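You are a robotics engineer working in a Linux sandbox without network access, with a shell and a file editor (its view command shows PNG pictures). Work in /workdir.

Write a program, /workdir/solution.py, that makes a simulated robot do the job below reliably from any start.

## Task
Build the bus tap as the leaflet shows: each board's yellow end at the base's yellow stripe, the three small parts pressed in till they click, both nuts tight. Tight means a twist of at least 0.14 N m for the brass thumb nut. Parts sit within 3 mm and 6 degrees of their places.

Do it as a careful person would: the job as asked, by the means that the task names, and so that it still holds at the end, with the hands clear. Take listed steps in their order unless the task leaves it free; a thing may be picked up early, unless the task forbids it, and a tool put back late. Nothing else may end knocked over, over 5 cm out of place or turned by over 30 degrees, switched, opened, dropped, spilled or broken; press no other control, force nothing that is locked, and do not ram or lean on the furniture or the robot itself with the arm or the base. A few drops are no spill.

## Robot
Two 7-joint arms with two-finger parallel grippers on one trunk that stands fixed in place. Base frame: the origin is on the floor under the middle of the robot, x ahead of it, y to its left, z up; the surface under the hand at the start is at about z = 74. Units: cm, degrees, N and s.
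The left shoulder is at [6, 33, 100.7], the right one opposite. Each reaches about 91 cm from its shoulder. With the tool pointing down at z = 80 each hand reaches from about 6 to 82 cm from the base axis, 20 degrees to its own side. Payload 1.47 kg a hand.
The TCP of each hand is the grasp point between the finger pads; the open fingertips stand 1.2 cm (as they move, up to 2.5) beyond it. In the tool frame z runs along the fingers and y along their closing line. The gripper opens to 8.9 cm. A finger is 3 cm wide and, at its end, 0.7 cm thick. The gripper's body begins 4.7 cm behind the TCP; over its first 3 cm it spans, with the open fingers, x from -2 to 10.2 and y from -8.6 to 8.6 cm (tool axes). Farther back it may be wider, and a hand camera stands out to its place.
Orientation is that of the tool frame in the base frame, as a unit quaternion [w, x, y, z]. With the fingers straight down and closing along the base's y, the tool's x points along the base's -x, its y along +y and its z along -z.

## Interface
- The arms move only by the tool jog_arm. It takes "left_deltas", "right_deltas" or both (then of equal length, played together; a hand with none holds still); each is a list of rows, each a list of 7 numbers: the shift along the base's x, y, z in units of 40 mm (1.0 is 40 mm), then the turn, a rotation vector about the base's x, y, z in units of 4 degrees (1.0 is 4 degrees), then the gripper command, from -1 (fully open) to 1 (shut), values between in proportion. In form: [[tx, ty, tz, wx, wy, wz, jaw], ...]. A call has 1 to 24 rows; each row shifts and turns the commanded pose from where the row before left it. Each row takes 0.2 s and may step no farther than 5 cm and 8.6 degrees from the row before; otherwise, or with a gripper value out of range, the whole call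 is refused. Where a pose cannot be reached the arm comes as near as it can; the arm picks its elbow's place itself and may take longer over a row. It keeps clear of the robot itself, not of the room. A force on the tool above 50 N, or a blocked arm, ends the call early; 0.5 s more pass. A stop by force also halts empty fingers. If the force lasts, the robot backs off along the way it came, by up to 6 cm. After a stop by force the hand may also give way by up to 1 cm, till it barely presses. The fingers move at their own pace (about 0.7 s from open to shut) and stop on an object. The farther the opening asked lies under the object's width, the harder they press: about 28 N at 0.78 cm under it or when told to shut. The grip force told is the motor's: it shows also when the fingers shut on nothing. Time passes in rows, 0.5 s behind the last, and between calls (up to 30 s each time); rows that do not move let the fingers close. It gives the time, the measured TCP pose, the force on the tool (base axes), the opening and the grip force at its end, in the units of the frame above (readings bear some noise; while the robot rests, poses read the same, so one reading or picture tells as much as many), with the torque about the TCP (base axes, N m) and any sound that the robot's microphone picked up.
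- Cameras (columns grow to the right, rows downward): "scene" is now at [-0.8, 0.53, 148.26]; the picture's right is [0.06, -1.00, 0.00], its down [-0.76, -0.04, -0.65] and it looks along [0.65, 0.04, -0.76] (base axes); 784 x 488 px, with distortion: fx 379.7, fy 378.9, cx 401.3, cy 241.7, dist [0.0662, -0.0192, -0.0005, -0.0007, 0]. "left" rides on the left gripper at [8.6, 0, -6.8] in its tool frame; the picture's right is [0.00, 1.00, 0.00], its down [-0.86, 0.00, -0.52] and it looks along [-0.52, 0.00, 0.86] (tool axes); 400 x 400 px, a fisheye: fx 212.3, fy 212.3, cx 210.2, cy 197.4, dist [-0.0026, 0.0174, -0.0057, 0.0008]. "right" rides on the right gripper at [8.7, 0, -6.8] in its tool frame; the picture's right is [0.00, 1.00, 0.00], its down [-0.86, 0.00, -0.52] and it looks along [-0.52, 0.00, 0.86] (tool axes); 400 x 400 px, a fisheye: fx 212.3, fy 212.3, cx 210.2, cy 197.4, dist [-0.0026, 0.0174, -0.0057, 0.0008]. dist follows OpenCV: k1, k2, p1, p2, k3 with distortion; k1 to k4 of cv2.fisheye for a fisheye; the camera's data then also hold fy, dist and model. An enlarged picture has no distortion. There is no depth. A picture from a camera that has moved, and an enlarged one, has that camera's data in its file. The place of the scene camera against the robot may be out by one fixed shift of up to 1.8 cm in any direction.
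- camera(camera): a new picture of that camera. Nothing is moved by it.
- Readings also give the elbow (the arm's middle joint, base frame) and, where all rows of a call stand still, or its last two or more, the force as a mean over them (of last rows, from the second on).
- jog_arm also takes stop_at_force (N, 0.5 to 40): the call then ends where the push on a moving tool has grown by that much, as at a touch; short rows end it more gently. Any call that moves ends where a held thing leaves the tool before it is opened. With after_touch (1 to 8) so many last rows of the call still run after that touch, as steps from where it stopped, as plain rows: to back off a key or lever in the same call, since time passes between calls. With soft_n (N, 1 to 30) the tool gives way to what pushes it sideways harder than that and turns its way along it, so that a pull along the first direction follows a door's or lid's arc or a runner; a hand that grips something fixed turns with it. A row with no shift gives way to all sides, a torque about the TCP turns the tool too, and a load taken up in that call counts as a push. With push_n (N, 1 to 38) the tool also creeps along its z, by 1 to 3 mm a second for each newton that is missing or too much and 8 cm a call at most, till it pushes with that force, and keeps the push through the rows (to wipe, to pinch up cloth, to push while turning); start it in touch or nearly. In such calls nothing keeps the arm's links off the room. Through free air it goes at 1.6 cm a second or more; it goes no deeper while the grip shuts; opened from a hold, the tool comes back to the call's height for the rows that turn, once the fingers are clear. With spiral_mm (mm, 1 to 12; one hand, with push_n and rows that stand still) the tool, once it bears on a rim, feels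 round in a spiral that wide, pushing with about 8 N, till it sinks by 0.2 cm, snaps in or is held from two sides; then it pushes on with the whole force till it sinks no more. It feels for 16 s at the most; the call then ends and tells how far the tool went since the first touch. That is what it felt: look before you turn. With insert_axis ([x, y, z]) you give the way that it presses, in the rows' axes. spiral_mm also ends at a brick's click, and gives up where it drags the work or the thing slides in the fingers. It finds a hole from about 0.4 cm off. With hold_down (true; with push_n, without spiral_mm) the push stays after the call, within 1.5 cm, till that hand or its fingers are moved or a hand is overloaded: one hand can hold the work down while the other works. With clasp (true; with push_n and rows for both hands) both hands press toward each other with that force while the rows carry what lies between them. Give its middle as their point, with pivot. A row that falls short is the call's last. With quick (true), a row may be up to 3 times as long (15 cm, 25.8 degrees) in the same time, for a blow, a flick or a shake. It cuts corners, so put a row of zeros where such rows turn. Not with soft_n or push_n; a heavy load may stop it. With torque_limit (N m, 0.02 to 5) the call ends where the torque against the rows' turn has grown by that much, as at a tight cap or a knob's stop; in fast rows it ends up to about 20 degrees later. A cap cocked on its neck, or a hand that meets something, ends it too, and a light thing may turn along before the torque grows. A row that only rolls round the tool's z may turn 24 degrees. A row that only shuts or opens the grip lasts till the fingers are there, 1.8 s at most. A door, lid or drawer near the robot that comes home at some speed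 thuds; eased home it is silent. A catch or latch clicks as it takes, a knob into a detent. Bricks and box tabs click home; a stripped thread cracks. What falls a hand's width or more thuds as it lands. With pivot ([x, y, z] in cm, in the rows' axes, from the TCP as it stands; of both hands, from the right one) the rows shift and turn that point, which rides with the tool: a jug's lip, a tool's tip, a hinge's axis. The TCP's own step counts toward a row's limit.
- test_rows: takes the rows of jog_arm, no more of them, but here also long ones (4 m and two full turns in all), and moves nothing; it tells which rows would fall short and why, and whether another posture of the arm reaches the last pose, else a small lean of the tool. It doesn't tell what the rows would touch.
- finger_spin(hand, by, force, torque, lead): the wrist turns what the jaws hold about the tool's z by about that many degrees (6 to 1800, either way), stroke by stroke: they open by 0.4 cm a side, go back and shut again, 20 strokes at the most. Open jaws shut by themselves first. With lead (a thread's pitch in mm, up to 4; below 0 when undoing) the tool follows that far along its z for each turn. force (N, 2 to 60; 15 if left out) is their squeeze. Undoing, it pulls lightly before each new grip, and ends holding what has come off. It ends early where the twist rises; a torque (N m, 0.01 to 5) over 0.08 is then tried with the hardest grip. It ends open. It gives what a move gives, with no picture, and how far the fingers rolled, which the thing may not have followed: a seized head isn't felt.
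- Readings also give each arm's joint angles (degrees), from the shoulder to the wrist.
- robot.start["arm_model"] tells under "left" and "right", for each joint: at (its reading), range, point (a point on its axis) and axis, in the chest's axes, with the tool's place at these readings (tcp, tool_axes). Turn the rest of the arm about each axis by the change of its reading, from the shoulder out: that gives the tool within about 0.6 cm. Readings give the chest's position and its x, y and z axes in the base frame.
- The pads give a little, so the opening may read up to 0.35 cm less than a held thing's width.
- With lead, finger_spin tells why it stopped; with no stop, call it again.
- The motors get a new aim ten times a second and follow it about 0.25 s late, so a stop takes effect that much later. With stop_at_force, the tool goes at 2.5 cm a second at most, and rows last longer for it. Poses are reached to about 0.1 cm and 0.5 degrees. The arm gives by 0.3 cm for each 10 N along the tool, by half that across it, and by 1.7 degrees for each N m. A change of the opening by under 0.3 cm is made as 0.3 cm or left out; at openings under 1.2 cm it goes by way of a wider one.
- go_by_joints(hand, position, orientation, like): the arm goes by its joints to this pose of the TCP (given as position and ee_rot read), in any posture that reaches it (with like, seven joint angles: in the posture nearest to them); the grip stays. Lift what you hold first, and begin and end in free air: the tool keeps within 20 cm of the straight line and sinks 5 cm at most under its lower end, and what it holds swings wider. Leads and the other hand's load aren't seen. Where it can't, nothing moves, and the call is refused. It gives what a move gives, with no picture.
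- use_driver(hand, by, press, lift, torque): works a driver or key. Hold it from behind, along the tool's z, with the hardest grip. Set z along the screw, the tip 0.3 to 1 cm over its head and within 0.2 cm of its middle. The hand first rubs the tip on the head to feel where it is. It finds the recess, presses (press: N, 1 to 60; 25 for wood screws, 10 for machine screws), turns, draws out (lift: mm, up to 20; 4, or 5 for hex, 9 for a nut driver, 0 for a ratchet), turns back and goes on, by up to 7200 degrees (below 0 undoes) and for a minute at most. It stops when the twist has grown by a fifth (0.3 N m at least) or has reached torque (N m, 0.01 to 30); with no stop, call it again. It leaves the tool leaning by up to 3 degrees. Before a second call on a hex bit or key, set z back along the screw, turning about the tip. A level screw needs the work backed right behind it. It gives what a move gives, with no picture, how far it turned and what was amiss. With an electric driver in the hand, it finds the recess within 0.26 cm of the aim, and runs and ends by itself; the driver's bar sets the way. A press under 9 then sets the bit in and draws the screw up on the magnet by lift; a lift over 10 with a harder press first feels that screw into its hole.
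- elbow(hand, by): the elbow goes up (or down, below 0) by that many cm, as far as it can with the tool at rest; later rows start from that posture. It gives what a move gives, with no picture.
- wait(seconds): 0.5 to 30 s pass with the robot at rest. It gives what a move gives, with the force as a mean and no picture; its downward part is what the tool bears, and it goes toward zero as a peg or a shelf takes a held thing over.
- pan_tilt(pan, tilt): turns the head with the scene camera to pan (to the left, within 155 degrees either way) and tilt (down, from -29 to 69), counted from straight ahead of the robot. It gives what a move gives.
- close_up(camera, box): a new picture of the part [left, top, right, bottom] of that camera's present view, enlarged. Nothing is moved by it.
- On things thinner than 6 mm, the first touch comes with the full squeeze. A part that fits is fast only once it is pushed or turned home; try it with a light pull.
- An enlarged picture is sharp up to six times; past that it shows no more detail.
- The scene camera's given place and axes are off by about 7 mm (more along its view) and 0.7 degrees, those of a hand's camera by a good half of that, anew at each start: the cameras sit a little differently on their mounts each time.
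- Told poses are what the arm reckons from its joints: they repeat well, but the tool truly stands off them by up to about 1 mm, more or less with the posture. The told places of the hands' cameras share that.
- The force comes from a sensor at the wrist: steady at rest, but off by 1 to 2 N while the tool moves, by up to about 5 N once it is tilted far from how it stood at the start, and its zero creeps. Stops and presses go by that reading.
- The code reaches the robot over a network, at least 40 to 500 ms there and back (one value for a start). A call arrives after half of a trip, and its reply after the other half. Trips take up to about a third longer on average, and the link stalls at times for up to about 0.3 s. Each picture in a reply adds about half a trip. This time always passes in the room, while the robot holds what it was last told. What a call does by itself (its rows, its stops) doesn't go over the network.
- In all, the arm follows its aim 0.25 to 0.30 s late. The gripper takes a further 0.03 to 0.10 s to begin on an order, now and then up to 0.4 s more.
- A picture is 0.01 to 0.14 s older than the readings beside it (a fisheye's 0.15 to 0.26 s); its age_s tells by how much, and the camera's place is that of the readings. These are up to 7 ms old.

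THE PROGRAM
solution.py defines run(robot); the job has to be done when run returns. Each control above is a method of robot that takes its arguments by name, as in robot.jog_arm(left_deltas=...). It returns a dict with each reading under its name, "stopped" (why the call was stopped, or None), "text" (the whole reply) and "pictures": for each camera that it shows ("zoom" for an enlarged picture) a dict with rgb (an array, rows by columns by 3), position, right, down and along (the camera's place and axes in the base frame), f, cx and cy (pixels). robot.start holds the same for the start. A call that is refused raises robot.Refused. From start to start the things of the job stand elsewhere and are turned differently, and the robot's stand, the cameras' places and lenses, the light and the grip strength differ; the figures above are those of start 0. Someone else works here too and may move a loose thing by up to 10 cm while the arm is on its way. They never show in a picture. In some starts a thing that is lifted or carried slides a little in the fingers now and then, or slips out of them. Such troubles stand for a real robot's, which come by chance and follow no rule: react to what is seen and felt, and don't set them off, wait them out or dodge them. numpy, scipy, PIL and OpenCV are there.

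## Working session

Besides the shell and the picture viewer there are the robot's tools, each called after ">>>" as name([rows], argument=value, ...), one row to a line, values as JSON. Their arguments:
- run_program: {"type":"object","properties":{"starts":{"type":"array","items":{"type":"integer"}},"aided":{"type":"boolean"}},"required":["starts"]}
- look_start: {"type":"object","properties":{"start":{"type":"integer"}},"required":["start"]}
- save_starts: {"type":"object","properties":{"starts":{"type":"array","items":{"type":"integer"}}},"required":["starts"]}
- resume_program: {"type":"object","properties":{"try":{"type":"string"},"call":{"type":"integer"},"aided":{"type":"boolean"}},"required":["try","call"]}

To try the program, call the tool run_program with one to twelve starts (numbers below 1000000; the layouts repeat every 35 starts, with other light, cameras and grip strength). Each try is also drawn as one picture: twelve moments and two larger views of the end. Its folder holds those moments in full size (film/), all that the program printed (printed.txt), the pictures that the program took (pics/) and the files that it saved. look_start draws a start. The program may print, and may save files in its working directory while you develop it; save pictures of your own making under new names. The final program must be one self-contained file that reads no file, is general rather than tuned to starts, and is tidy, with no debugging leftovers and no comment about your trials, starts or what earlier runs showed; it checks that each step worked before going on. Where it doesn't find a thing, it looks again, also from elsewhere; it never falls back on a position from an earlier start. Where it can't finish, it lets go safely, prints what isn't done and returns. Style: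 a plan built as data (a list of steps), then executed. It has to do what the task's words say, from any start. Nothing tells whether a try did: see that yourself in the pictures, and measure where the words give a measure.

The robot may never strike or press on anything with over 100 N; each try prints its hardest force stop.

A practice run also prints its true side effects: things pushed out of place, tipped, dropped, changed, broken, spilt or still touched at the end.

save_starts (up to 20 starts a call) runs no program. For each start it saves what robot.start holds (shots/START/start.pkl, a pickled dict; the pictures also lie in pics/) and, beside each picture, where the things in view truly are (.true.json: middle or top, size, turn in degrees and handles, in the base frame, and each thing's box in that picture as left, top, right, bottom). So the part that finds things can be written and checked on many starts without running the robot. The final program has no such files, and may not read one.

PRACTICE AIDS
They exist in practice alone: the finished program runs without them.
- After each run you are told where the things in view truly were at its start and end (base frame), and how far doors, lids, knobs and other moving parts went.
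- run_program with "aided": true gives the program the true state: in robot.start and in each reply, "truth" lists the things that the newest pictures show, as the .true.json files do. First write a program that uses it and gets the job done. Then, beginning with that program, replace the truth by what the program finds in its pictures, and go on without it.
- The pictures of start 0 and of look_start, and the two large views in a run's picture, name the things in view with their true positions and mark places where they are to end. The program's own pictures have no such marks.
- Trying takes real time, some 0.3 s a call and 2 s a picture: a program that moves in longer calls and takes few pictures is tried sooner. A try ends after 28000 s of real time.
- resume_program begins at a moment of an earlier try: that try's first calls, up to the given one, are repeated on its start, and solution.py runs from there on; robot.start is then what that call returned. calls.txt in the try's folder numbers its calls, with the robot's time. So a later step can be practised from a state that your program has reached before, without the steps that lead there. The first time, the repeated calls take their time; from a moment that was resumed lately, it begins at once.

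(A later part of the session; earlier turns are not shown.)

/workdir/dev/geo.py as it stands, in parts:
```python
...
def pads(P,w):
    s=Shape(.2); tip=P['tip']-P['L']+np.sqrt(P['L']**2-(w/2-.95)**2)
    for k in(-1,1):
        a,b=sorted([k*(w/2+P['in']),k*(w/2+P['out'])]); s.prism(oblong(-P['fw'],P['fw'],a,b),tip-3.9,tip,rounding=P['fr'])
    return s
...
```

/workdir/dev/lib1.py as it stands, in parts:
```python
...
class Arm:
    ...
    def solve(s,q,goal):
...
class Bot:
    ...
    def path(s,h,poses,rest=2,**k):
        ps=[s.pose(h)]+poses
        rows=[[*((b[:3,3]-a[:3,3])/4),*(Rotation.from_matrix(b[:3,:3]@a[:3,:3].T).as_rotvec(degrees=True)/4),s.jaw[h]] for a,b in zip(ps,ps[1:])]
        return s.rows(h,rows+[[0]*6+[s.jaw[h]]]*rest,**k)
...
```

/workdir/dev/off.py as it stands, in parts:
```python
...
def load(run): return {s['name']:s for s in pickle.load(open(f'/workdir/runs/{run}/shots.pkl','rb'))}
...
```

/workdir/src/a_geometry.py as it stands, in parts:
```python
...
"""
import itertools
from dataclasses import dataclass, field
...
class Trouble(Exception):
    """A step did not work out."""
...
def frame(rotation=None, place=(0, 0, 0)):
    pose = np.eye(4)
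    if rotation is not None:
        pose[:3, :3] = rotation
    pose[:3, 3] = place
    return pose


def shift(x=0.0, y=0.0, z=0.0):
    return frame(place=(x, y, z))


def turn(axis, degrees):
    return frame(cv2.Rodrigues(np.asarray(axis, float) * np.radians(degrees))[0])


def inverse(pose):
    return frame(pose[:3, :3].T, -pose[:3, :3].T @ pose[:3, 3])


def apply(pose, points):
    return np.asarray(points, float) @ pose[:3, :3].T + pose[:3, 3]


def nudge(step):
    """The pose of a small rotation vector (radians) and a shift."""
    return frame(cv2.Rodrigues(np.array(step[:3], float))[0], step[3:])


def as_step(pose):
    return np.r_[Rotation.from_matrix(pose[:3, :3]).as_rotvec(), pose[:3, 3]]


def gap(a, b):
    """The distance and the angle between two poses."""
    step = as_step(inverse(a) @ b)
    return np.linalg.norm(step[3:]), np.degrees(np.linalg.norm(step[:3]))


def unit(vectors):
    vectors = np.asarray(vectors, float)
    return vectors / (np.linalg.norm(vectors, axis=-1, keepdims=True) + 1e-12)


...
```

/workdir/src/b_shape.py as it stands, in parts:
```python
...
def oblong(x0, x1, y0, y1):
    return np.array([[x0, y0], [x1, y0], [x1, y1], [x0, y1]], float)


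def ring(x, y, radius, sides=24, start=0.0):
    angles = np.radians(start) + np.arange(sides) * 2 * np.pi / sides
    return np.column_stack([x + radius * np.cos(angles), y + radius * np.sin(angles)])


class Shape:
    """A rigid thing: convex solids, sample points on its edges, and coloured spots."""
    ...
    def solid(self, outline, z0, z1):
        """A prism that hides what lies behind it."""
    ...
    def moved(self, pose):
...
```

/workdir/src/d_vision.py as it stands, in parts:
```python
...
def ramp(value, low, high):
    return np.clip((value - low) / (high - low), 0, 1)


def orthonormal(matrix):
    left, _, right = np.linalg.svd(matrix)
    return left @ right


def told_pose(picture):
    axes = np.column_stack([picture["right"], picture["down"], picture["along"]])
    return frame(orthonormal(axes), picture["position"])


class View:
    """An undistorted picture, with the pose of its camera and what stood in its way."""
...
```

```bash
cd /workdir; cat dev/lib1.py dev/off.py; cat solution.py | tail -60
```

```text
import pickle, time
MODEL={'left': {'at': [61.44, -28.56, -23.37, 120.55, -10.95, 86.07, -138.59], 'range': [[-175.0, 175.0], [-116.0, 118.0], [-175.0, 175.0], [-3.0, 181.0], [-175.0, 175.0], [-95.0, 178.0], [-175.0, 175.0]], 'point': [[6.0, 33.0, 0.0], [6.0, 33.0, 0.0], [-0.7, 45.3, 25.74], [3.16, 42.58, 28.04], [30.15, 20.73, 33.28], [30.15, 20.73, 33.28], [35.85, 15.7, 23.58]], 'axis': [[0.0, 0.0, -1.0], [0.8783, 0.478, 0.0], [0.2285, -0.4199, -0.8784], [0.6397, 0.7448, -0.1896], [-0.7481, 0.66, 0.0686], [0.6616, 0.7499, -0.0002], [0.0001, 0.0001, 1.0]], 'slides': [False, False, False, False, False, False, False], 'tcp': [35.84, 15.7, 8.6], 'tool_axes': [[-1.0, 0.0001, 0.0001], [0.0001, 1.0, -0.0002], [-0.0001, -0.0001, -1.0]]}, 'right':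 {'at': [78.54, -33.84, -44.52, 118.8, -23.14, 87.05, -139.31], 'range': [[-175.0, 175.0], [-116.0, 118.0], [-175.0, 175.0], [-3.0, 181.0], [-175.0, 175.0], [-95.0, 178.0], [-175.0, 175.0]], 'point': [[6.0, -33.0, 0.0], [6.0, -33.0, 0.0], [2.76, -48.99, 24.34], [6.98, -46.67, 26.42], [35.22, -26.49, 31.76], [35.22, -26.49, 31.76], [41.0, -21.57, 22.05]], 'axis': [[0.0, 0.0, 1.0], [-0.9801, 0.1986, 0.0], [-0.1106, -0.5457, 0.8306], [-0.5831, 0.7124, 0.3904], [0.7586, 0.6495, -0.0522], [-0.6504, 0.7596, -0.0022], [0.0009, -0.0021, -1.0]], 'slides': [False, False, False, False, False, False, False], 'tcp': [41.01, -21.6, 7.07], 'tool_axes': [[-1.0, 0.0019, -0.0009], [0.0019, 1.0, -0.0021], [0.0009, -0.0021, -1.0]]}}
from PIL import Image
DOWN=frame(np.diag([-1.,1,-1]))
class Arm:
    def __init__(s,model,chest):
        s.at=np.array(model['at']); s.low,s.high=np.array(model['range']).T
        s.points=apply(chest,model['point']); s.axes=unit(np.array(model['axis'])@chest[:3,:3].T)
        U,_,W=np.linalg.svd(np.array(model['tool_axes']).T); s.home=chest@frame(U@W,model['tcp'])
    def forward(s,q):
        T=np.eye(4); P=[];A=[]
        for p,a,d in zip(s.points,s.axes,q-s.at):
            P.append(T[:3,:3]@p+T[:3,3]); A.append(T[:3,:3]@a)
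            R=cv2.Rodrigues(a*np.radians(d))[0]; T=T@frame(R,p-R@p)
        return T@s.home,np.array(P),np.array(A)
    def solve(s,q,goal):
        q=q.copy()
        for _ in range(12):
            T,P,A=s.forward(q)
            e=np.r_[cv2.Rodrigues(goal[:3,:3]@T[:3,:3].T)[0].ravel()*20,goal[:3,3]-T[:3,3]]
            if np.linalg.norm(e)<.02: break
            J=np.vstack([A.T*20,np.cross(A,T[:3,3]-P).T])
            q+=np.degrees(J.T@np.linalg.solve(J@J.T+np.eye(6),e))
        return q,np.linalg.norm(e)
def way(a,b,wind=0,step=4.,deg=8.):
    D=b[:3,:3]@a[:3,:3].T; q=Rotation.from_matrix(D).as_quat(); th=(np.degrees(2*np.arctan2(q[2],q[3]))+180)%360-180+360*wind
    rest=Rotation.from_matrix(turn(Z,-th)[:3,:3]@D).as_rotvec()
    n=int(max(1,np.ceil(np.linalg.norm(b[:3,3]-a[:3,3])/step),np.ceil(np.hypot(th,np.degrees(np.linalg.norm(rest)))/deg)))
    return [frame((turn(Z,th*k)@nudge(np.r_[rest*k,0,0,0])@a)[:3,:3],a[:3,3]+k*(b[:3,3]-a[:3,3])) for k in np.arange(1,n+1)/n]
class Bot:
    def __init__(s,robot):
        s.r=robot; s.last=robot.start; s.jaw={h:float(np.clip(1-2*s.last[h+'_width']/8.88,-1,1)) if s.last[h+'_grasp_force']<5 else 1. for h in('left','right')}; s.shots=[]; s.log=open('log.txt','w')
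        if 1: s.arm={h:Arm(robot.start.get('arm_model',MODEL)[h],frame(np.array(robot.start['chest axes']).T,robot.start['chest position'])) for h in s.jaw}
    def pose(s,h):
        q=s.last[h+'_ee_rot']; return frame(Rotation.from_quat([*q[1:],q[0]]).as_matrix(),s.last[h+'_position'])
    def note(s,h,r,what=''):
        s.last=r; snd=[l for l in r["text"].split("\n") if "sound" in l.lower() or "heard" in l.lower() or "click" in l.lower()]
        keys=[k for k in r if (k not in s.r.start or 'mean' in k) and k not in('truth',) and 'allow' not in k]
        print(what,'t',r['clock'],h,r[h+'_position'],'F',r[h+'_contact_force'],'T',r[h+'_wrist_torque'],'w',r[h+'_width'],r[h+'_grasp_force'],(r['stopped'] or '')[:110],{k:r[k] for k in keys if h in k or "mean" not in k} or "",snd or "",file=s.log,flush=True)
        return r
    def rows(s,h,rows,**k):
        for i in range(0,len(rows),24):
            r=s.note(h,s.r.jog_arm(**{h+'_deltas':[[float(x) for x in q] for q in rows[i:i+24]]},**k),str(k or ''))
            if r['stopped']: break
        return r
    def path(s,h,poses,rest=2,**k):
        ps=[s.pose(h)]+poses
        rows=[[*((b[:3,3]-a[:3,3])/4),*(Rotation.from_matrix(b[:3,:3]@a[:3,:3].T).as_rotvec(degrees=True)/4),s.jaw[h]] for a,b in zip(ps,ps[1:])]
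        return s.rows(h,rows+[[0]*6+[s.jaw[h]]]*rest,**k)
    def move(s,h,goal,step=4.,rest=2,**k):
        a=s.pose(h); q=np.array(s.last[h+'_joint angles']); wind=0
        if gap(a,goal)[1]>5:
            for p in way(a,goal,0,8,20): q,e=s.arm[h].solve(q,p)
            if abs(q[6])>180: wind=int(np.sign(q[6]))*(-1 if h=='left' else 1)
            print('pred',q.round(0),wind,file=s.log)
        return s.path(h,way(a,goal,wind,step),rest,**k)
    def by(s,h,d,**k): return s.move(h,shift(*d)@s.pose(h),**k)
    def grip(s,h,w):
        s.jaw[h]=float(np.clip(1-2*w/8.88,-1,1)); return s.rows(h,[[0]*6+[s.jaw[h]]])
    def zoom(s,h,pt,half,name=None):
        cam=s.pose(h)@frame(np.array([[0,1,0],[-.8557,0,-.5174],[-.5174,0,.8557]]).T,[8.65,0,-6.85]); v=apply(inverse(cam),pt); K=s.r.start['pictures'].get(h,dict(f=212.3,cx=205,cy=200))
        rr=np.hypot(v[0],v[1]); th=np.arctan2(rr,v[2]); u=K['cx']+K['f']*th*v[0]/rr; w=K['cy']+K['f']*th*v[1]/rr
        hp=K['f']*half/np.linalg.norm(v)
        r=s.r.close_up(camera=h,box=[int(np.clip(x,0,400)) for x in(u-hp,w-hp,u+hp,w+hp)])
        p=r['pictures']['zoom']; T=s.pose(h)
        s.shots.append(dict(name=name,hand=h,pic=p,tcp=(T[:3,3],T[:3,:3]),truth=r.get('truth'),width=s.last[h+'_width']))
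        if name: Image.fromarray(p['rgb']).save(name+'.png')
        return r
    def szoom(s,pt,half,name):
        K=s.r.start['pictures'].get('scene') or s.r.camera(camera='scene')['pictures']['scene']; ax=np.array([K['right'],K['down'],K['along']])
        v=ax@(np.array(pt)-K['position']); u=K['cx']+K['f']*v[0]/v[2]; w=K['cy']+K['f']*v[1]/v[2]; hp=K['f']*half/v[2]
        r=s.r.close_up(camera='scene',box=[int(u-hp),int(w-hp),int(u+hp),int(w+hp)]); Image.fromarray(r['pictures']['zoom']['rgb'][:,148:636]).save(name+'.png'); return r
    def dump(s): pickle.dump(s.shots,open('shots.pkl','wb'))
def look(b,h,pt,yaw,dist,half,name,pitch=0,roll=0,a=(-.4,0,.917)):
    R=turn(Z,yaw)@DOWN@turn(Y,pitch)@turn(X,roll)
    b.move(h,shift(*pt)@R@shift(*-(np.array([8.65,0,-6.85])+unit(a)*dist)))
    return b.zoom(h,pt,half,name)
def tipz(w): return 2.5-5.3+np.sqrt(5.3**2-(w/2-.95)**2)
def P(x,y,z,yaw=0): return shift(x,y,z)@turn(Z,yaw)
def truth(b,*names):
    r=b.r.camera(camera='scene')
    for t in r.get('truth',[]):
        if any(n in t['name'] for n in names): print('   ',t['name'],t['centre'],t['yaw'],t['tilt'],t['foot_top_z'],file=b.log,flush=True)
def say(b,*a): print('##',*a,file=b.log,flush=True)
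def over(b,h,T,z=90):
    a=b.pose(h)
    if a[2,3]<z-.5: b.move(h,shift(0,0,z-a[2,3])@a,rest=0)
    b.move(h,shift(0,0,z-T[2,3])@T,rest=0)
def pick(b,h,T,w):
    b.grip(h,min(8.88,w+1.4)); over(b,h,T); b.move(h,shift(0,0,2.5)@T,rest=0); b.move(h,T,stop_at_force=6,step=.5); b.grip(h,0); b.by(h,[0,0,3],step=1)
def creep(b,h,d,n,**k):
    for i in range(n):
        r=b.by(h,d,rest=3,**k)
        if 'ound' in r['text'] or 'click' in r['text']: say(b,r['text'][:300])
        if r['stopped']: break
def tr(b,name,near=None):
    ts=[t for t in b.r.camera(camera='scene')['truth'] if name in t['name']]
    if near is not None: ts.sort(key=lambda t:np.hypot(t['centre'][0]-near[0],t['centre'][1]-near[1]))
    t=ts[0]; say(b,t['name'],t['centre'],t['yaw'],t['tilt']); return P(*t['centre'],t['yaw'])
def park(b,h):
    s=1 if h=='left' else -1; b.by(h,[0,0,6],rest=0); b.move(h,shift(40,40*s,105)@turn(Z,45*s)@DOWN,rest=0)
def put(b,h,B,G,x,y,z0,z1,name,w,R=np.eye(4)):
    T=B@shift(x,y,z0)@R@G; over(b,h,T); b.move(h,T); b.move(h,T); b.zoom(h,apply(b.pose(h),[0,0,2.5]),max(3.5,w),name+'_over')
    b.by(h,[0,0,z1-z0],stop_at_force=5,step=.4)
    if 'nut' in name: return
    b.grip(h,w+.7); b.by(h,[0,0,7]); b.zoom(h,apply(B,[0,0,3]),7,name+'_after')
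import pickle,time,sys,glob
for f in sorted(glob.glob('/workdir/src/[a-d]_*.py')): exec(open(f).read())
sys.path.insert(0,'/workdir/dev'); from grid import grid
np.set_printoptions(precision=3,suppress=True,linewidth=160)
def load(run): return {s['name']:s for s in pickle.load(open(f'/workdir/runs/{run}/shots.pkl','rb'))}
def tipz(w): return 2.5-5.3+np.sqrt(5.3**2-(w/2-.95)**2)
def fing(w):
    s=Shape(); tip=tipz(w)
    for k in(-1,1):
        a,b=sorted([k*w/2,k*(w/2+.7)]); s.solid(oblong(-1.5,1.5,a,b),tip-3.9,tip)
        a,b=sorted([k*w/2,k*(w/2+1.4)]); s.solid(oblong(-1.1,1.1,a,b),-5,tip-.7)
    s.solid(oblong(-2,2,-5,5),-12,-4.7)
    return s
def tcp(s): return frame(s['tcp'][1],s['tcp'][0])
def V(s,corr=np.eye(4),extra=None):
    p=s['pic']; sc=fing(s['width']).moved(tcp(s))
    return View(p['rgb'],p['f'],(p['cx'],p['cy']),told_pose(p),corr,sc+extra if extra else sc)
def P(x,y,z,yaw=0): return shift(x,y,z)@turn(Z,yaw)
def show(p): return f"{p[:3,3]} {Rotation.from_matrix(p[:3,:3]).as_euler('ZYX',degrees=True).round(2)}"
def overlay(v,items,k=1.6):
    im=cv2.resize(v.rgb,None,fx=k,fy=k,interpolation=cv2.INTER_CUBIC)
    for sh,p in items:
        m=Match(v,sh,p,3); px=m.found-m.offsets[:,None]*m.normals
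        for a,o,w in zip(px,m.offsets,m.weights): cv2.circle(im,tuple((((a+.5)*k-.5)*8).round().astype(int)),8,(0,255,0) if w>0.1 and abs(o)<1.2 else (255,0,255),-1,cv2.LINE_AA,3)
    return im
DOWN=frame(np.diag([-1.,1,-1]))
    def grip(s,h,w):
        s.jaw[h]=float(np.clip(1-2*w/8.88,-1,1)); return s.rows(h,[[0]*6+[s.jaw[h]]])
    def zoom(s,h,pt,half,name=None):
        cam=s.pose(h)@frame(np.array([[0,1,0],[-.8557,0,-.5174],[-.5174,0,.8557]]).T,[8.65,0,-6.85]); v=apply(inverse(cam),pt); K=s.r.start['pictures'].get(h,dict(f=212.3,cx=205,cy=200))
        rr=np.hypot(v[0],v[1]); th=np.arctan2(rr,v[2]); u=K['cx']+K['f']*th*v[0]/rr; w=K['cy']+K['f']*th*v[1]/rr
        hp=K['f']*half/np.linalg.norm(v)
        r=s.r.close_up(camera=h,box=[int(np.clip(x,0,400)) for x in(u-hp,w-hp,u+hp,w+hp)])
        p=r['pictures']['zoom']; T=s.pose(h)
        s.shots.append(dict(name=name,hand=h,pic=p,tcp=(T[:3,3],T[:3,:3]),truth=r.get('truth'),width=s.last[h+'_width']))
        if name: Image.fromarray(p['rgb']).save(name+'.png')
        return r
    def szoom(s,pt,half,name):
        K=s.r.start['pictures'].get('scene') or s.r.camera(camera='scene')['pictures']['scene']; ax=np.array([K['right'],K['down'],K['along']])
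        v=ax@(np.array(pt)-K['position']); u=K['cx']+K['f']*v[0]/v[2]; w=K['cy']+K['f']*v[1]/v[2]; hp=K['f']*half/v[2]
        r=s.r.close_up(camera='scene',box=[int(u-hp),int(w-hp),int(u+hp),int(w+hp)]); Image.fromarray(r['pictures']['zoom']['rgb'][:,148:636]).save(name+'.png'); return r
    def dump(s): pickle.dump(s.shots,open('shots.pkl','wb'))
def look(b,h,pt,yaw,dist,half,name,pitch=0,roll=0,a=(-.4,0,.917)):
    R=turn(Z,yaw)@DOWN@turn(Y,pitch)@turn(X,roll)
    b.move(h,shift(*pt)@R@shift(*-(np.array([8.65,0,-6.85])+unit(a)*dist)))
    return b.zoom(h,pt,half,name)
def tipz(w): return 2.5-5.3+np.sqrt(5.3**2-(w/2-.95)**2)
def P(x,y,z,yaw=0): return shift(x,y,z)@turn(Z,yaw)
def truth(b,*names):
    r=b.r.camera(camera='scene')
    for t in r.get('truth',[]):
        if any(n in t['name'] for n in names): print('   ',t['name'],t['centre'],t['yaw'],t['tilt'],t['foot_top_z'],file=b.log,flush=True)
def say(b,*a): print('##',*a,file=b.log,flush=True)
def over(b,h,T,z=90):
    a=b.pose(h)
    if a[2,3]<z-.5: b.move(h,shift(0,0,z-a[2,3])@a,rest=0)
    b.move(h,shift(0,0,z-T[2,3])@T,rest=0)
def pick(b,h,T,w):
    b.grip(h,min(8.88,w+1.4)); over(b,h,T); b.move(h,shift(0,0,2.5)@T,rest=0); b.move(h,T,stop_at_force=6,step=.5); b.grip(h,0); b.by(h,[0,0,3],step=1)
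def creep(b,h,d,n,**k):
    for i in range(n):
        r=b.by(h,d,rest=3,**k)
        if 'ound' in r['text'] or 'click' in r['text']: say(b,r['text'][:300])
        if r['stopped']: break
def tr(b,name,near=None):
    ts=[t for t in b.r.camera(camera='scene')['truth'] if name in t['name']]
    if near is not None: ts.sort(key=lambda t:np.hypot(t['centre'][0]-near[0],t['centre'][1]-near[1]))
    t=ts[0]; say(b,t['name'],t['centre'],t['yaw'],t['tilt']); return P(*t['centre'],t['yaw'])
def park(b,h):
    s=1 if h=='left' else -1; b.by(h,[0,0,6],rest=0); b.move(h,shift(40,40*s,105)@turn(Z,45*s)@DOWN,rest=0)
def put(b,h,B,G,x,y,z0,z1,name,w,R=np.eye(4)):
    T=B@shift(x,y,z0)@R@G; over(b,h,T); b.move(h,T); b.move(h,T); b.zoom(h,apply(b.pose(h),[0,0,2.5]),max(3.5,w),name+'_over')
    b.by(h,[0,0,z1-z0],stop_at_force=5,step=.4)
    if 'nut' in name: return
    b.grip(h,w+.7); b.by(h,[0,0,7]); b.zoom(h,apply(B,[0,0,3]),7,name+'_after')
def run(robot):
    b=Bot(robot)
    robot.pan_tilt(pan=0,tilt=52)
    for h,s in(('left',1),('right',-1)): b.move(h,shift(34,48*s,104)@turn(Z,30*s)@DOWN,rest=0)
    K=robot.camera(camera='scene')['pictures']['scene']; ax=np.array([K['right'],K['down'],K['along']])
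    out={'full':K}
    for n,(y0,y1) in dict(all=(-48,54),L=(-5,54),R=(-48,8)).items():
        v=(np.array([[x,y,74] for x in(30,98) for y in(y0,y1)])-K['position'])@ax.T; u=[K['cx'],K['cy']]+K['f']*v[:,:2]/v[:,2:]
        box=[int(x) for x in(*u.min(0),*u.max(0))]; r=robot.close_up(camera='scene',box=box); out[n]=r['pictures']['zoom']; out[n+'box']=box
    out['truth']=robot.camera(camera='scene')['truth']; out['q']=[b.last[h+'_joint angles'] for h in b.jaw]
    pickle.dump(out,open('survey.pkl','wb'))
```

```bash
cd /workdir; ls runs/022_start0 runs/022_start0/pics; cat dev/t1.py dev/grid.py; python3 - <<'E'
import pickle
from PIL import Image
d=pickle.load(open('runs/022_start0/survey.pkl','rb'))
print(d.keys()); print(d['allbox'], {k:v for k,v in d['all'].items() if k!='rgb'}); print(d['q'])
for t in d['truth']: print(t)
Image.fromarray(d['all']['rgb']).resize((1568,976),Image.BICUBIC).save('/tmp/a.png')
E
```

```text
runs/022_start0:
calls.txt
film
film.png
log.txt
pics
printed.txt
solution.py
survey.pkl

runs/022_start0/pics:
000_left.json
000_left.png
000_right.json
000_right.png
000_scene.json
000_scene.png
005_scene.json
005_scene.png
006_zoom.json
006_zoom.png
007_zoom.json
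007_zoom.png
008_zoom.json
008_zoom.png
009_scene.json
009_scene.png
import pickle,time,sys
for f in 'a_geometry b_shape c_parts d_vision'.split(): exec(open(f'/workdir/src/{f}.py').read())
S={s['name']:s for s in pickle.load(open('/workdir/runs/008_start1/shots.pkl','rb'))}
def V(n):
    p=S[n]['pic']; return View(p['rgb'],p['f'],(p['cx'],p['cy']),told_pose(p),np.eye(4))
np.set_printoptions(precision=2,suppress=True)
for n,k,c in(('base0',BASE,(54,-1)),('base6',BASE,(55,0)),('brown1',BROWN,(47,14)),('red0',RED,(42,-3)),('blue0',BLUE,(57,-14)),('blue2',BLUE,(57,-14)),('purple0',PURPLE,(58,-21)),('purple2',PURPLE,(58,-21)),('spacer0',BAR,(36,-24)),('spacer2',BAR,(36,-24)),('nut0',NUT,(62,-5)),('nut2',NUT,(62,-5))):
    v=V(n); t=time.time()
    poses=[shift(*c,74.15+k.height(up))@turn(Z,yaw)@swing(up,Z) for up in k.rests for yaw in range(0,360,10)]
    r=slide(v,k.shape,poses,1.5); t1=time.time()-t
    print(n,round(t1,2),end=' ')
    for sc,p in r[:3]:
        t=time.time(); p=fit(k.shape,p,[v],leeway(p,(1,1,.1),(3,3,20))); t=time.time()-t
        print(f'| {sc:.2f}',p[:3,3],p[2,:3].round(1),round(np.degrees(np.arctan2(p[1,0],p[0,0]))),np.array(support(k.shape,p,[v])),round(lettering(k,p,[v]),2) if k.colour in LETTERING else '',end='')
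    print(round(t,2))
import sys
from PIL import Image, ImageDraw
def grid(fs,out,n=3,size=None,labels=None):
    ims=[Image.open(f).convert('RGB') if isinstance(f,str) else Image.fromarray(f) for f in fs]
    if size: ims=[m.resize((size,int(size*m.size[1]/m.size[0])),Image.LANCZOS) for m in ims]
    w=max(m.size[0] for m in ims); h=max(m.size[1] for m in ims)
    G=Image.new('RGB',(w*min(n,len(ims)),h*((len(ims)+n-1)//n)))
    for i,m in enumerate(ims):
        if labels: ImageDraw.Draw(m).text((3,3),str(labels[i]),fill=(255,0,255),font_size=14)
        G.paste(m,(i%n*w,i//n*h))
    G.save(out)
if __name__=='__main__':
    fs=sys.argv[3:]
    grid(fs,'/tmp/g.png',int(sys.argv[1]),int(sys.argv[2]) or None,[f.split('/')[-1][:-4] for f in fs])
dict_keys(['full', 'all', 'allbox', 'L', 'Lbox', 'R', 'Rbox', 'truth', 'q'])
[135, 138, 636, 345] {'position': array([-1.0800e+00, -1.0000e-02,  1.4789e+02]), 'right': array([-0.0015, -1.    ,  0.    ]), 'down': array([-0.7877,  0.0012, -0.6161]), 'along': array([ 0.6161, -0.001 , -0.7877]), 'f': 608.6, 'cx': 415.1, 'cy': 244.3, 'age_s': 0.04}
[[49.4, -61.0, -47.1, 130.2, -40.3, 98.2, -135.1], [39.0, -52.3, -44.4, 131.4, -33.6, 91.1, -142.5]]
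{'name': 'bus tap base', 'centre': [53.5, 8.9, 78.1], 'size': [15.0, 9.0, 8.0], 'yaw': 165.0, 'tilt': 1, 'foot_top_z': [74.0, 82.3]}
{'name': 'black interface board', 'centre': [65.6, 34.3, 76.1], 'size': [10.6, 5.6, 1.0], 'yaw': 6.0, 'tilt': 0, 'foot_top_z': [75.6, 76.6]}
{'name': 'green driver board', 'centre': [64.7, 43.0, 76.1], 'size': [10.6, 5.6, 1.0], 'yaw': 6.0, 'tilt': 0, 'foot_top_z': [75.6, 76.6]}
{'name': 'brown perfboard', 'centre': [72.7, 22.6, 75.7], 'size': [10.6, 5.6, 1.5], 'yaw': 79.0, 'tilt': 17, 'foot_top_z': [74.2, 77.2]}
{'name': 'white spacer bar', 'centre': [67.7, -10.0, 75.4], 'size': [1.2, 5.1, 2.4], 'yaw': -73.0, 'tilt': 0, 'foot_top_z': [74.2, 76.6]}
{'name': 'white spacer bar', 'centre': [71.6, -23.7, 75.4], 'size': [1.2, 5.1, 2.4], 'yaw': -70.0, 'tilt': 0, 'foot_top_z': [74.2, 76.6]}
{'name': 'white spacer bar', 'centre': [50.9, -24.1, 75.2], 'size': [1.2, 5.1, 2.4], 'yaw': -59.0, 'tilt': 0, 'foot_top_z': [74.0, 76.4]}
{'name': 'white spacer bar', 'centre': [80.4, -24.6, 75.4], 'size': [1.2, 5.1, 2.4], 'yaw': -102.0, 'tilt': 0, 'foot_top_z': [74.2, 76.6]}
{'name': 'blue transceiver module', 'centre': [79.4, -12.3, 75.6], 'size': [2.8, 2.0, 2.0], 'yaw': 32.0, 'tilt': 90, 'foot_top_z': [74.2, 77.0]}
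{'name': 'red isolator module', 'centre': [63.3, -4.4, 75.2], 'size': [2.8, 2.0, 2.0], 'yaw': -152.0, 'tilt': 0, 'foot_top_z': [74.2, 76.2]}
{'name': 'purple resistor plug', 'centre': [71.1, 4.7, 74.8], 'size': [2.0, 1.3, 2.0], 'yaw': -115.0, 'tilt': 90, 'foot_top_z': [74.2, 75.5]}
{'name': 'brass thumb nut', 'centre': [65.0, 0.9, 74.9], 'size': [2.1, 2.1, 1.4], 'yaw': -98.0, 'tilt': 0, 'foot_top_z': [74.2, 75.6]}
{'name': 'brass thumb nut', 'centre': [69.8, 10.2, 74.9], 'size': [2.1, 2.1, 1.4], 'yaw': -164.0, 'tilt': 0, 'foot_top_z': [74.2, 75.6]}
{'name': 'teal battery cell', 'centre': [61.3, -33.3, 78.1], 'size': [2.1, 2.1, 7.0], 'yaw': -90.0, 'tilt': 0, 'foot_top_z': [74.6, 81.6]}
{'name': 'new gear', 'centre': [62.2, 57.1, 74.8], 'size': [4.0, 4.0, 1.3], 'yaw': -90.0, 'tilt': 0, 'foot_top_z': [74.2, 75.5]}
{'name': 'teal battery cell', 'centre': [65.3, -33.3, 78.1], 'size': [2.1, 2.1, 7.0], 'yaw': -90.0, 'tilt': 0, 'foot_top_z': [74.6, 81.6]}
```

View /tmp/a.png

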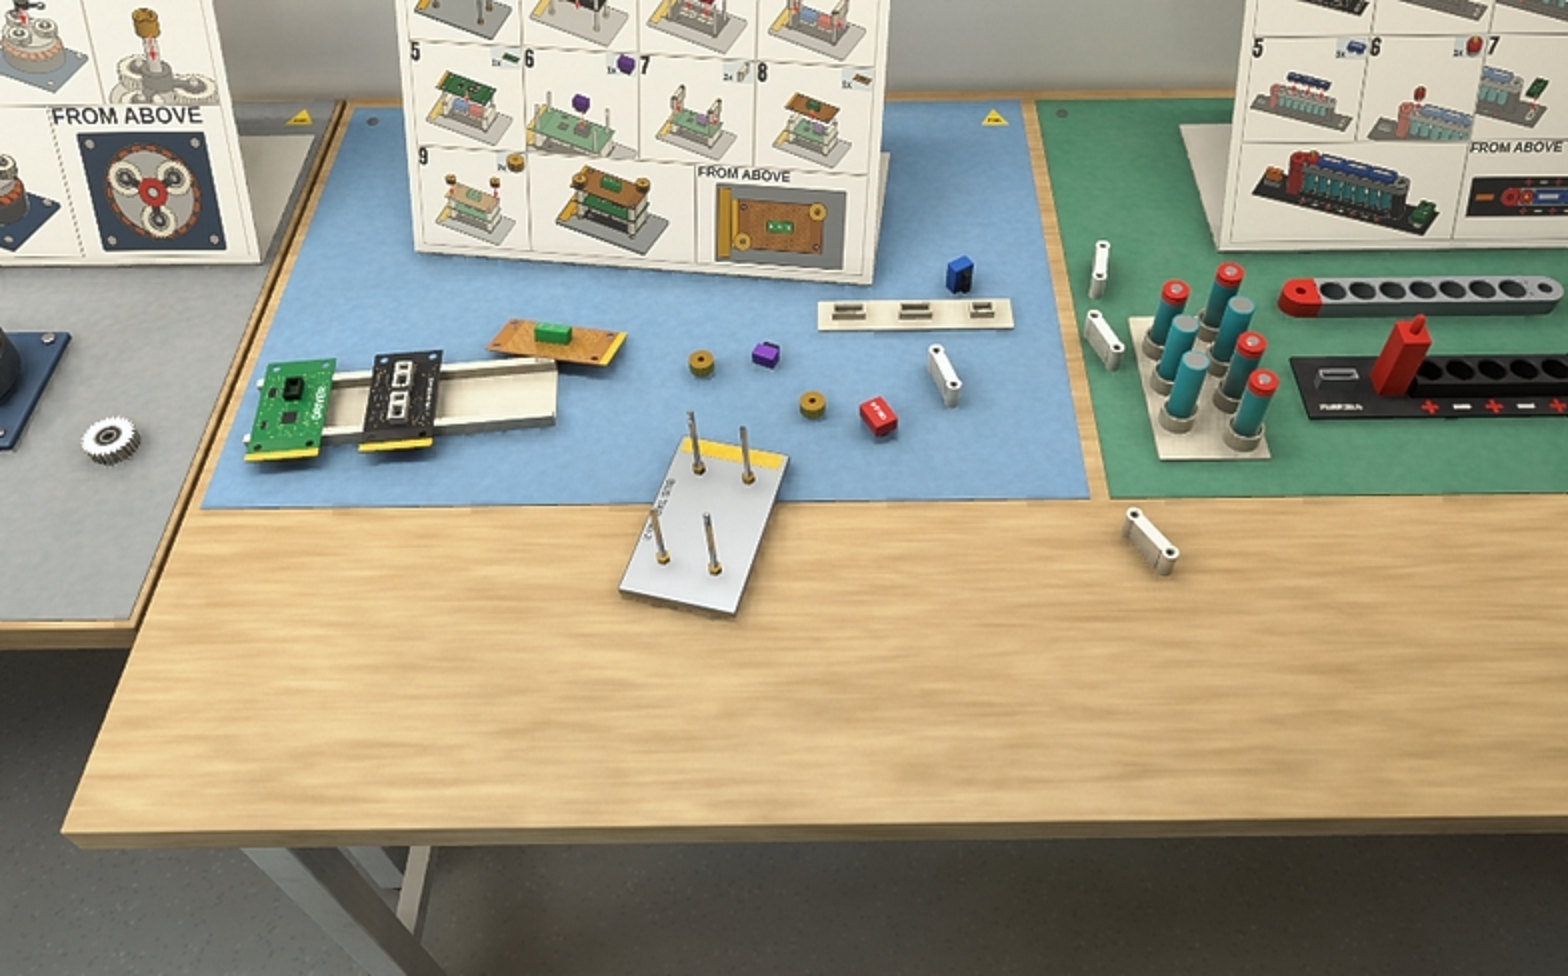

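```bash
cd /workdir; cat > src/e_hand.py <<'E'
# ---------------------------------------------------------------- the hands

DOWN = frame(np.diag([-1.0, 1.0, -1.0]))
FULL_WIDTH = 8.88
HOME_POSTURE = np.array([30.0, -45.0, -35.0, 130.0, -25.0, 86.0, -140.0])


def fingertip(width):
    """How far the fingertips stand beyond the TCP at this opening."""
    return np.sqrt(5.3 ** 2 - (width / 2 - 0.95) ** 2) - 2.8


def gripper_boxes(width):
    """The gripper as boxes (x0, x1, y0, y1, z0, z1) in the tool frame; the pads come first."""
    tip, pad, knuckle = fingertip(width), width / 2, 5.2 + 0.39 * width
    finger = [(-1.5, 1.5, pad, pad + 0.7, tip - 3.9, tip),
              (-0.8, 0.8, pad + 0.7, pad + 1.3, tip - 3.9, tip - 0.8),
              (-1.1, 1.1, pad, (pad + 1.3 + knuckle) / 2, -3.0, tip - 3.6),
              (-1.1, 1.1, pad, knuckle, -7.7, -2.9)]
    boxes = [box for x0, x1, y0, y1, z0, z1 in finger
             for box in ((x0, x1, y0, y1, z0, z1), (x0, x1, -y1, -y0, z0, z1))]
    return boxes + [(-2, 2, -4.9, 4.9, -12, -4.7), (-5.2, -2, -3, 3, -11.5, -7.5), (2, 10.4, -2.3, 2.3, -11, -5.7)]


@functools.lru_cache(None)
def gripper_screen(width):
    """What the gripper hides from its own camera."""
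    shape = Shape()
    for box in gripper_boxes(width)[:4]:
        shape.solid(oblong(*box[:4]), *box[4:])
    return shape


@functools.lru_cache(None)
def gripper_points(width):
    """Points all over the gripper's skin, and the room that each of them needs."""
    points, room = [], []
    for index, box in enumerate(gripper_boxes(width)):
        low, high = np.array(box).reshape(3, 2).T
        step = 0.5 if index < 4 else 1.2
        grid = np.array(list(itertools.product(
            *(np.linspace(a, b, int(np.ceil((b - a) / step)) + 1) for a, b in zip(low, high)))))
        grid = grid[((grid < low + 1e-6) | (grid > high - 1e-6)).any(1)]
        points.append(grid)
        room.append(np.full(len(grid), index >= 4))
    return np.vstack(points), np.concatenate(room)


def way(start, goal, wind=0, step=4.0, angle=8.0):
    """Poses in steps from start to goal, with so many more full turns about the vertical."""
    change = goal[:3, :3] @ start[:3, :3].T
    quaternion = Rotation.from_matrix(change).as_quat()
    yaw = (np.degrees(2 * np.arctan2(*quaternion[2:])) + 180) % 360 - 180 + 360 * wind
    lean = as_step(turn(Z, -yaw) @ frame(change))
    stride = goal[:3, 3] - start[:3, 3]
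    count = int(np.ceil(max(1, np.linalg.norm(stride) / step,
                            np.hypot(yaw, np.degrees(np.linalg.norm(lean))) / angle)))
    return [frame((turn(Z, yaw * share) @ nudge(lean * share) @ start)[:3, :3], start[:3, 3] + share * stride)
            for share in np.arange(1, count + 1) / count]


class Arm:
    """The kinematics of one arm."""

    def __init__(self, model, chest):
        self.zero = np.array(model["at"], float)
        self.low, self.high = np.array(model["range"], float).T
        self.points = apply(chest, model["point"])
        self.axes = unit(np.array(model["axis"]) @ chest[:3, :3].T)
        self.crosses = np.array([np.cross(np.eye(3), axis) for axis in self.axes])
        self.tool = chest @ frame(orthonormal(np.array(model["tool_axes"], float).T), model["tcp"])

    def forward(self, angles):
        """The tool's pose, and each joint's place and axis."""
        turns = np.radians(angles - self.zero)[:, None, None]
        joints = np.tile(np.eye(4), (7, 1, 1))
        joints[:, :3, :3] += np.sin(turns) * self.crosses + (1 - np.cos(turns)) * (self.crosses @ self.crosses)
        joints[:, :3, 3] = self.points - np.einsum("nij,nj->ni", joints[:, :3, :3], self.points)
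        chain = np.array(list(itertools.accumulate(joints, np.matmul)))
        return (chain[-1] @ self.tool, np.einsum("nij,nj->ni", chain[:, :3, :3], self.points) + chain[:, :3, 3],
                np.einsum("nij,nj->ni", chain[:, :3, :3], self.axes))

    def follow(self, angles, poses):
        """The joint angles after passing through the poses, and by how much the last is missed."""
        angles = np.array(angles, float)
        for goal, rounds in zip(poses, [2] * (len(poses) - 1) + [10]):
            for _ in range(rounds):
                tool, points, axes = self.forward(angles)
                error = np.r_[20 * cv2.Rodrigues(goal[:3, :3] @ tool[:3, :3].T)[0].ravel(),
                              goal[:3, 3] - tool[:3, 3]]
                if np.linalg.norm(error) < 0.05:
                    break
                slopes = np.vstack([20 * axes.T, np.cross(axes, tool[:3, 3] - points).T])
                change = np.degrees(slopes.T @ np.linalg.solve(slopes @ slopes.T + 2 * np.eye(6), error))
                angles += change * min(1, 25 / abs(change[:6]).max(initial=1))
        return angles, np.linalg.norm(error)

    def strain(self, angles):
        """How near a posture is to the joints' limits, a stretched elbow or a straight wrist."""
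        spare = np.minimum(angles - self.low, self.high - angles)
        spare[3] -= 10
        if spare.min() < 8:
            return np.inf
        return (ramp(spare, 35, 8) ** 2).sum() + ramp(angles[5], 35, 5) ** 2

    def skin(self, angles):
        """Points on the lower side of the forearm and the wrist."""
        points = self.forward(angles)[1]
        centres = np.vstack([np.linspace(points[3], points[4], 6), np.linspace(points[4], points[6], 3)])
        around = np.vstack([[-Z], np.c_[ring(0, 0, 1, 6), np.zeros(6)], np.c_[ring(0, 0, 0.7, 6), np.full(6, -0.7)]])
        return (centres[:, None] + 5.0 * around).reshape(-1, 3)


@dataclass
class Load:
    """A part in a hand: its pose in the tool frame, and how wide it is between the pads."""
    kind: Kind
    pose: np.ndarray
    width: float


class Hand:
    """One arm with its gripper and its camera."""

    def __init__(self, robot, side):
        self.robot, self.side, self.reply = robot, side, robot.start
        self.sign = 1 if side == "left" else -1
        start = robot.start
        self.arm = Arm(start["arm_model"][side], frame(np.array(start["chest axes"]).T, start["chest position"]))
        self.home = shift(34, 48 * self.sign, 104) @ turn(Z, 30 * self.sign) @ DOWN
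        self.posture = self.arm.follow(HOME_POSTURE, way(self.arm.forward(HOME_POSTURE)[0], self.home))[0]
        self.fisheye = start["pictures"][side]
        self.lens = inverse(self.pose) @ told_pose(self.fisheye)
        self.correction = np.eye(4)
        self.opening, self.load = FULL_WIDTH, None

    def read(self, name):
        return np.array(self.reply[f"{self.side}_{name}"], float)

    @property
    def pose(self):
        return frame(Rotation.from_quat(np.roll(self.read("ee_rot"), -1)).as_matrix(), self.read("position"))

    @property
    def width(self):
        return round(self.load.width if self.load else float(self.read("width")), 1)

    def posture_at(self, pose):
        """The joint angles with which the arm, coming from home, takes this pose; None if it can't."""
        angles, miss = self.arm.follow(self.posture, way(self.home, pose, step=20, angle=45))
        angles[6] = (angles[6] + 180) % 360 - 180
        return angles if miss < 0.15 else None

    def order(self, control, **arguments):
        """Call one of the robot's controls; returns why it stopped, if it did."""
        try:
            self.reply = getattr(self.robot, control)(**arguments)
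        except self.robot.Refused as refusal:
            raise Trouble(f"the robot refused a move ({refusal})") from refusal
        stopped = self.reply["stopped"]
        if self.load and self.opening == 0 and (
                self.read("width") < self.load.width - 0.6 or "left the tool" in (stopped or "")):
            name, self.load = self.load.kind.name, None
            raise Trouble(f"the {name} slipped out of the fingers")
        return stopped

    def jog(self, poses, still=0, **options):
        """Pass through the poses, then stay for so many rows; returns why it stopped, if it did."""
        poses, jaw = [self.pose, *poses], 1 - 2 * self.opening / FULL_WIDTH
        rows = [[*(b[:3, 3] - a[:3, 3]) / 4, *np.degrees(as_step(frame(b[:3, :3] @ a[:3, :3].T))[:3]) / 4, jaw]
                for a, b in zip(poses, poses[1:])] + [[0] * 6 + [jaw]] * still
        for first in range(0, len(rows), 24):
            batch = np.array(rows[first:first + 24], float).tolist()
            stopped = self.order("jog_arm", **{f"{self.side}_deltas": batch}, **options)
            if stopped:
                return stopped
        return None

    def ways(self, goals):
        """The poses through the goals, turning the way round that the last joint can follow."""
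        start, angles, poses = self.pose, self.read("joint angles"), []
        for goal in goals:
            angles = self.arm.follow(angles, way(start, goal, step=8, angle=20))[0]
            over = int(np.sign(angles[6])) if abs(angles[6]) > 180 else 0
            angles[6] -= 360 * over
            poses += way(start, goal, -self.sign * over)
            start = goal
        return poses

    def go(self, *goals, still=2):
        """Move through free air."""
        stopped = self.jog(self.ways(goals), still)
        distance, angle = gap(self.pose, goals[-1])
        if stopped or distance > 1.0 or angle > 4:
            raise Trouble(f"the {self.side} hand did not get where it should ({stopped or 'it fell short'})")

    def feel(self, goal, force=4.0, step=0.5):
        """Move gently; returns whether the hand met something on the way."""
        return bool(self.jog(way(self.pose, goal, step=step, angle=2), 2, stop_at_force=force))

    def settle(self, goal, within=0.03):
        """Correct small errors of the pose."""
        for _ in range(3):
            distance, angle = gap(self.pose, goal)
            if distance < within and angle < 0.3:
                break
            self.go(goal)

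    def press(self, force, rows, **options):
        """Push along the tool with a force, giving way to the sides; returns what was heard."""
        self.jog([], rows, push_n=force, soft_n=2, **options)
        return self.reply.get("heard") or ""

    def open(self, width):
        self.opening, self.load = min(width, FULL_WIDTH), None
        self.jog([], 1)

    def shut(self):
        self.opening = 0
        self.jog([], 1)

    def go_home(self):
        """Go to the place beside the work, and take up the posture that leaves most freedom."""
        self.go(self.home, still=0)
        if abs(self.read("joint angles") - self.posture).max() > 12 and not self.load:
            quaternion = np.roll(Rotation.from_matrix(self.home[:3, :3]).as_quat(), 1)
            self.order("go_by_joints", hand=self.side, position=self.home[:3, 3].tolist(),
                       orientation=quaternion.tolist(), like=self.posture.tolist())

    def look(self, point, radius):
        """An enlarged picture of what lies within the radius of a point."""
        ray = apply(inverse(self.pose @ self.lens), point)
        lens, size = self.fisheye, np.array(self.fisheye["rgb"].shape[1::-1])
        middle = [lens["cx"], lens["cy"]] + lens["f"] * unit(ray[:2]) * np.arccos(unit(ray)[2])
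        half = max(lens["f"] * np.arctan(radius / np.linalg.norm(ray)), 34)
        middle = np.clip(middle, half, size - half)
        self.order("close_up", camera=self.side, box=[int(edge) for edge in (*(middle - half), *(middle + half))])
        picture = self.reply["pictures"]["zoom"]
        screen = gripper_screen(round(self.width + (0.3 if self.load else 0), 1)).moved(self.pose)
        return View(picture["rgb"], picture["f"], (picture["cx"], picture["cy"]), told_pose(picture),
                    self.correction, screen)


E
sed -i 's/^import itertools$/import functools\nimport itertools/' src/a_geometry.py
python3 - <<'E'
import pickle,numpy as np,cv2,sys
sys.path.insert(0,'dev'); from grid import grid
ims=[];lab=[]
for s in (4,14,16,18,21,25):
    d=pickle.load(open(f'runs/022_start{s}/survey.pkl','rb')); ims.append(d['all']['rgb'][:380]); lab.append(s)
grid(ims,'/tmp/g.png',2,None,lab)
E
grep -n "heard" runs/01*/log.txt | head -3; cat runs/022_start0/calls.txt
```

```text
runs/012_start1/log.txt:1:{'push_n': 25, 'spiral_mm': 3} t 115.3 right [53.67, -2.93, 79.57] F [-0.1, 0.2, 0.9] T [-0.05, -0.03, -0.03] w 2.0 28.2 stopped in row 4 (right hand): it sank and bears again, or is held from two sides; the commanded pose is now t {'right_mean force': [-0.25, -1.16, 8.69], 'the right tool went since the first touch': [-0.34, -0.37, -0.57], 'heard': 'snap', 'stopped in row 4 (right hand)': 'it sank and bears again, or is held from two sides; the commanded pose is now the measured one'} ['heard: snap']
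runs/013_start1/log.txt:7:{'push_n': 19, 'soft_n': 2} t 110.9 right [54.02, -2.67, 79.54] F [-3.3, -1.9, 19.9] T [-0.27, 0.07, 0.0] w 2.0 28.1  {'right_mean force': [-1.63, -1.8, 16.16], 'heard': 'snap'} ['heard: snap']
runs/013_start1/log.txt:9:## ['left_mean force', 'right_mean force', 'heard']
1 1.2 s pan_tilt
2 3.6 s jog_arm
3 7.0 s jog_arm
4 7.3 s camera
5 7.7 s close_up
6 8.1 s close_up
7 8.5 s close_up
8 8.9 s camera
```

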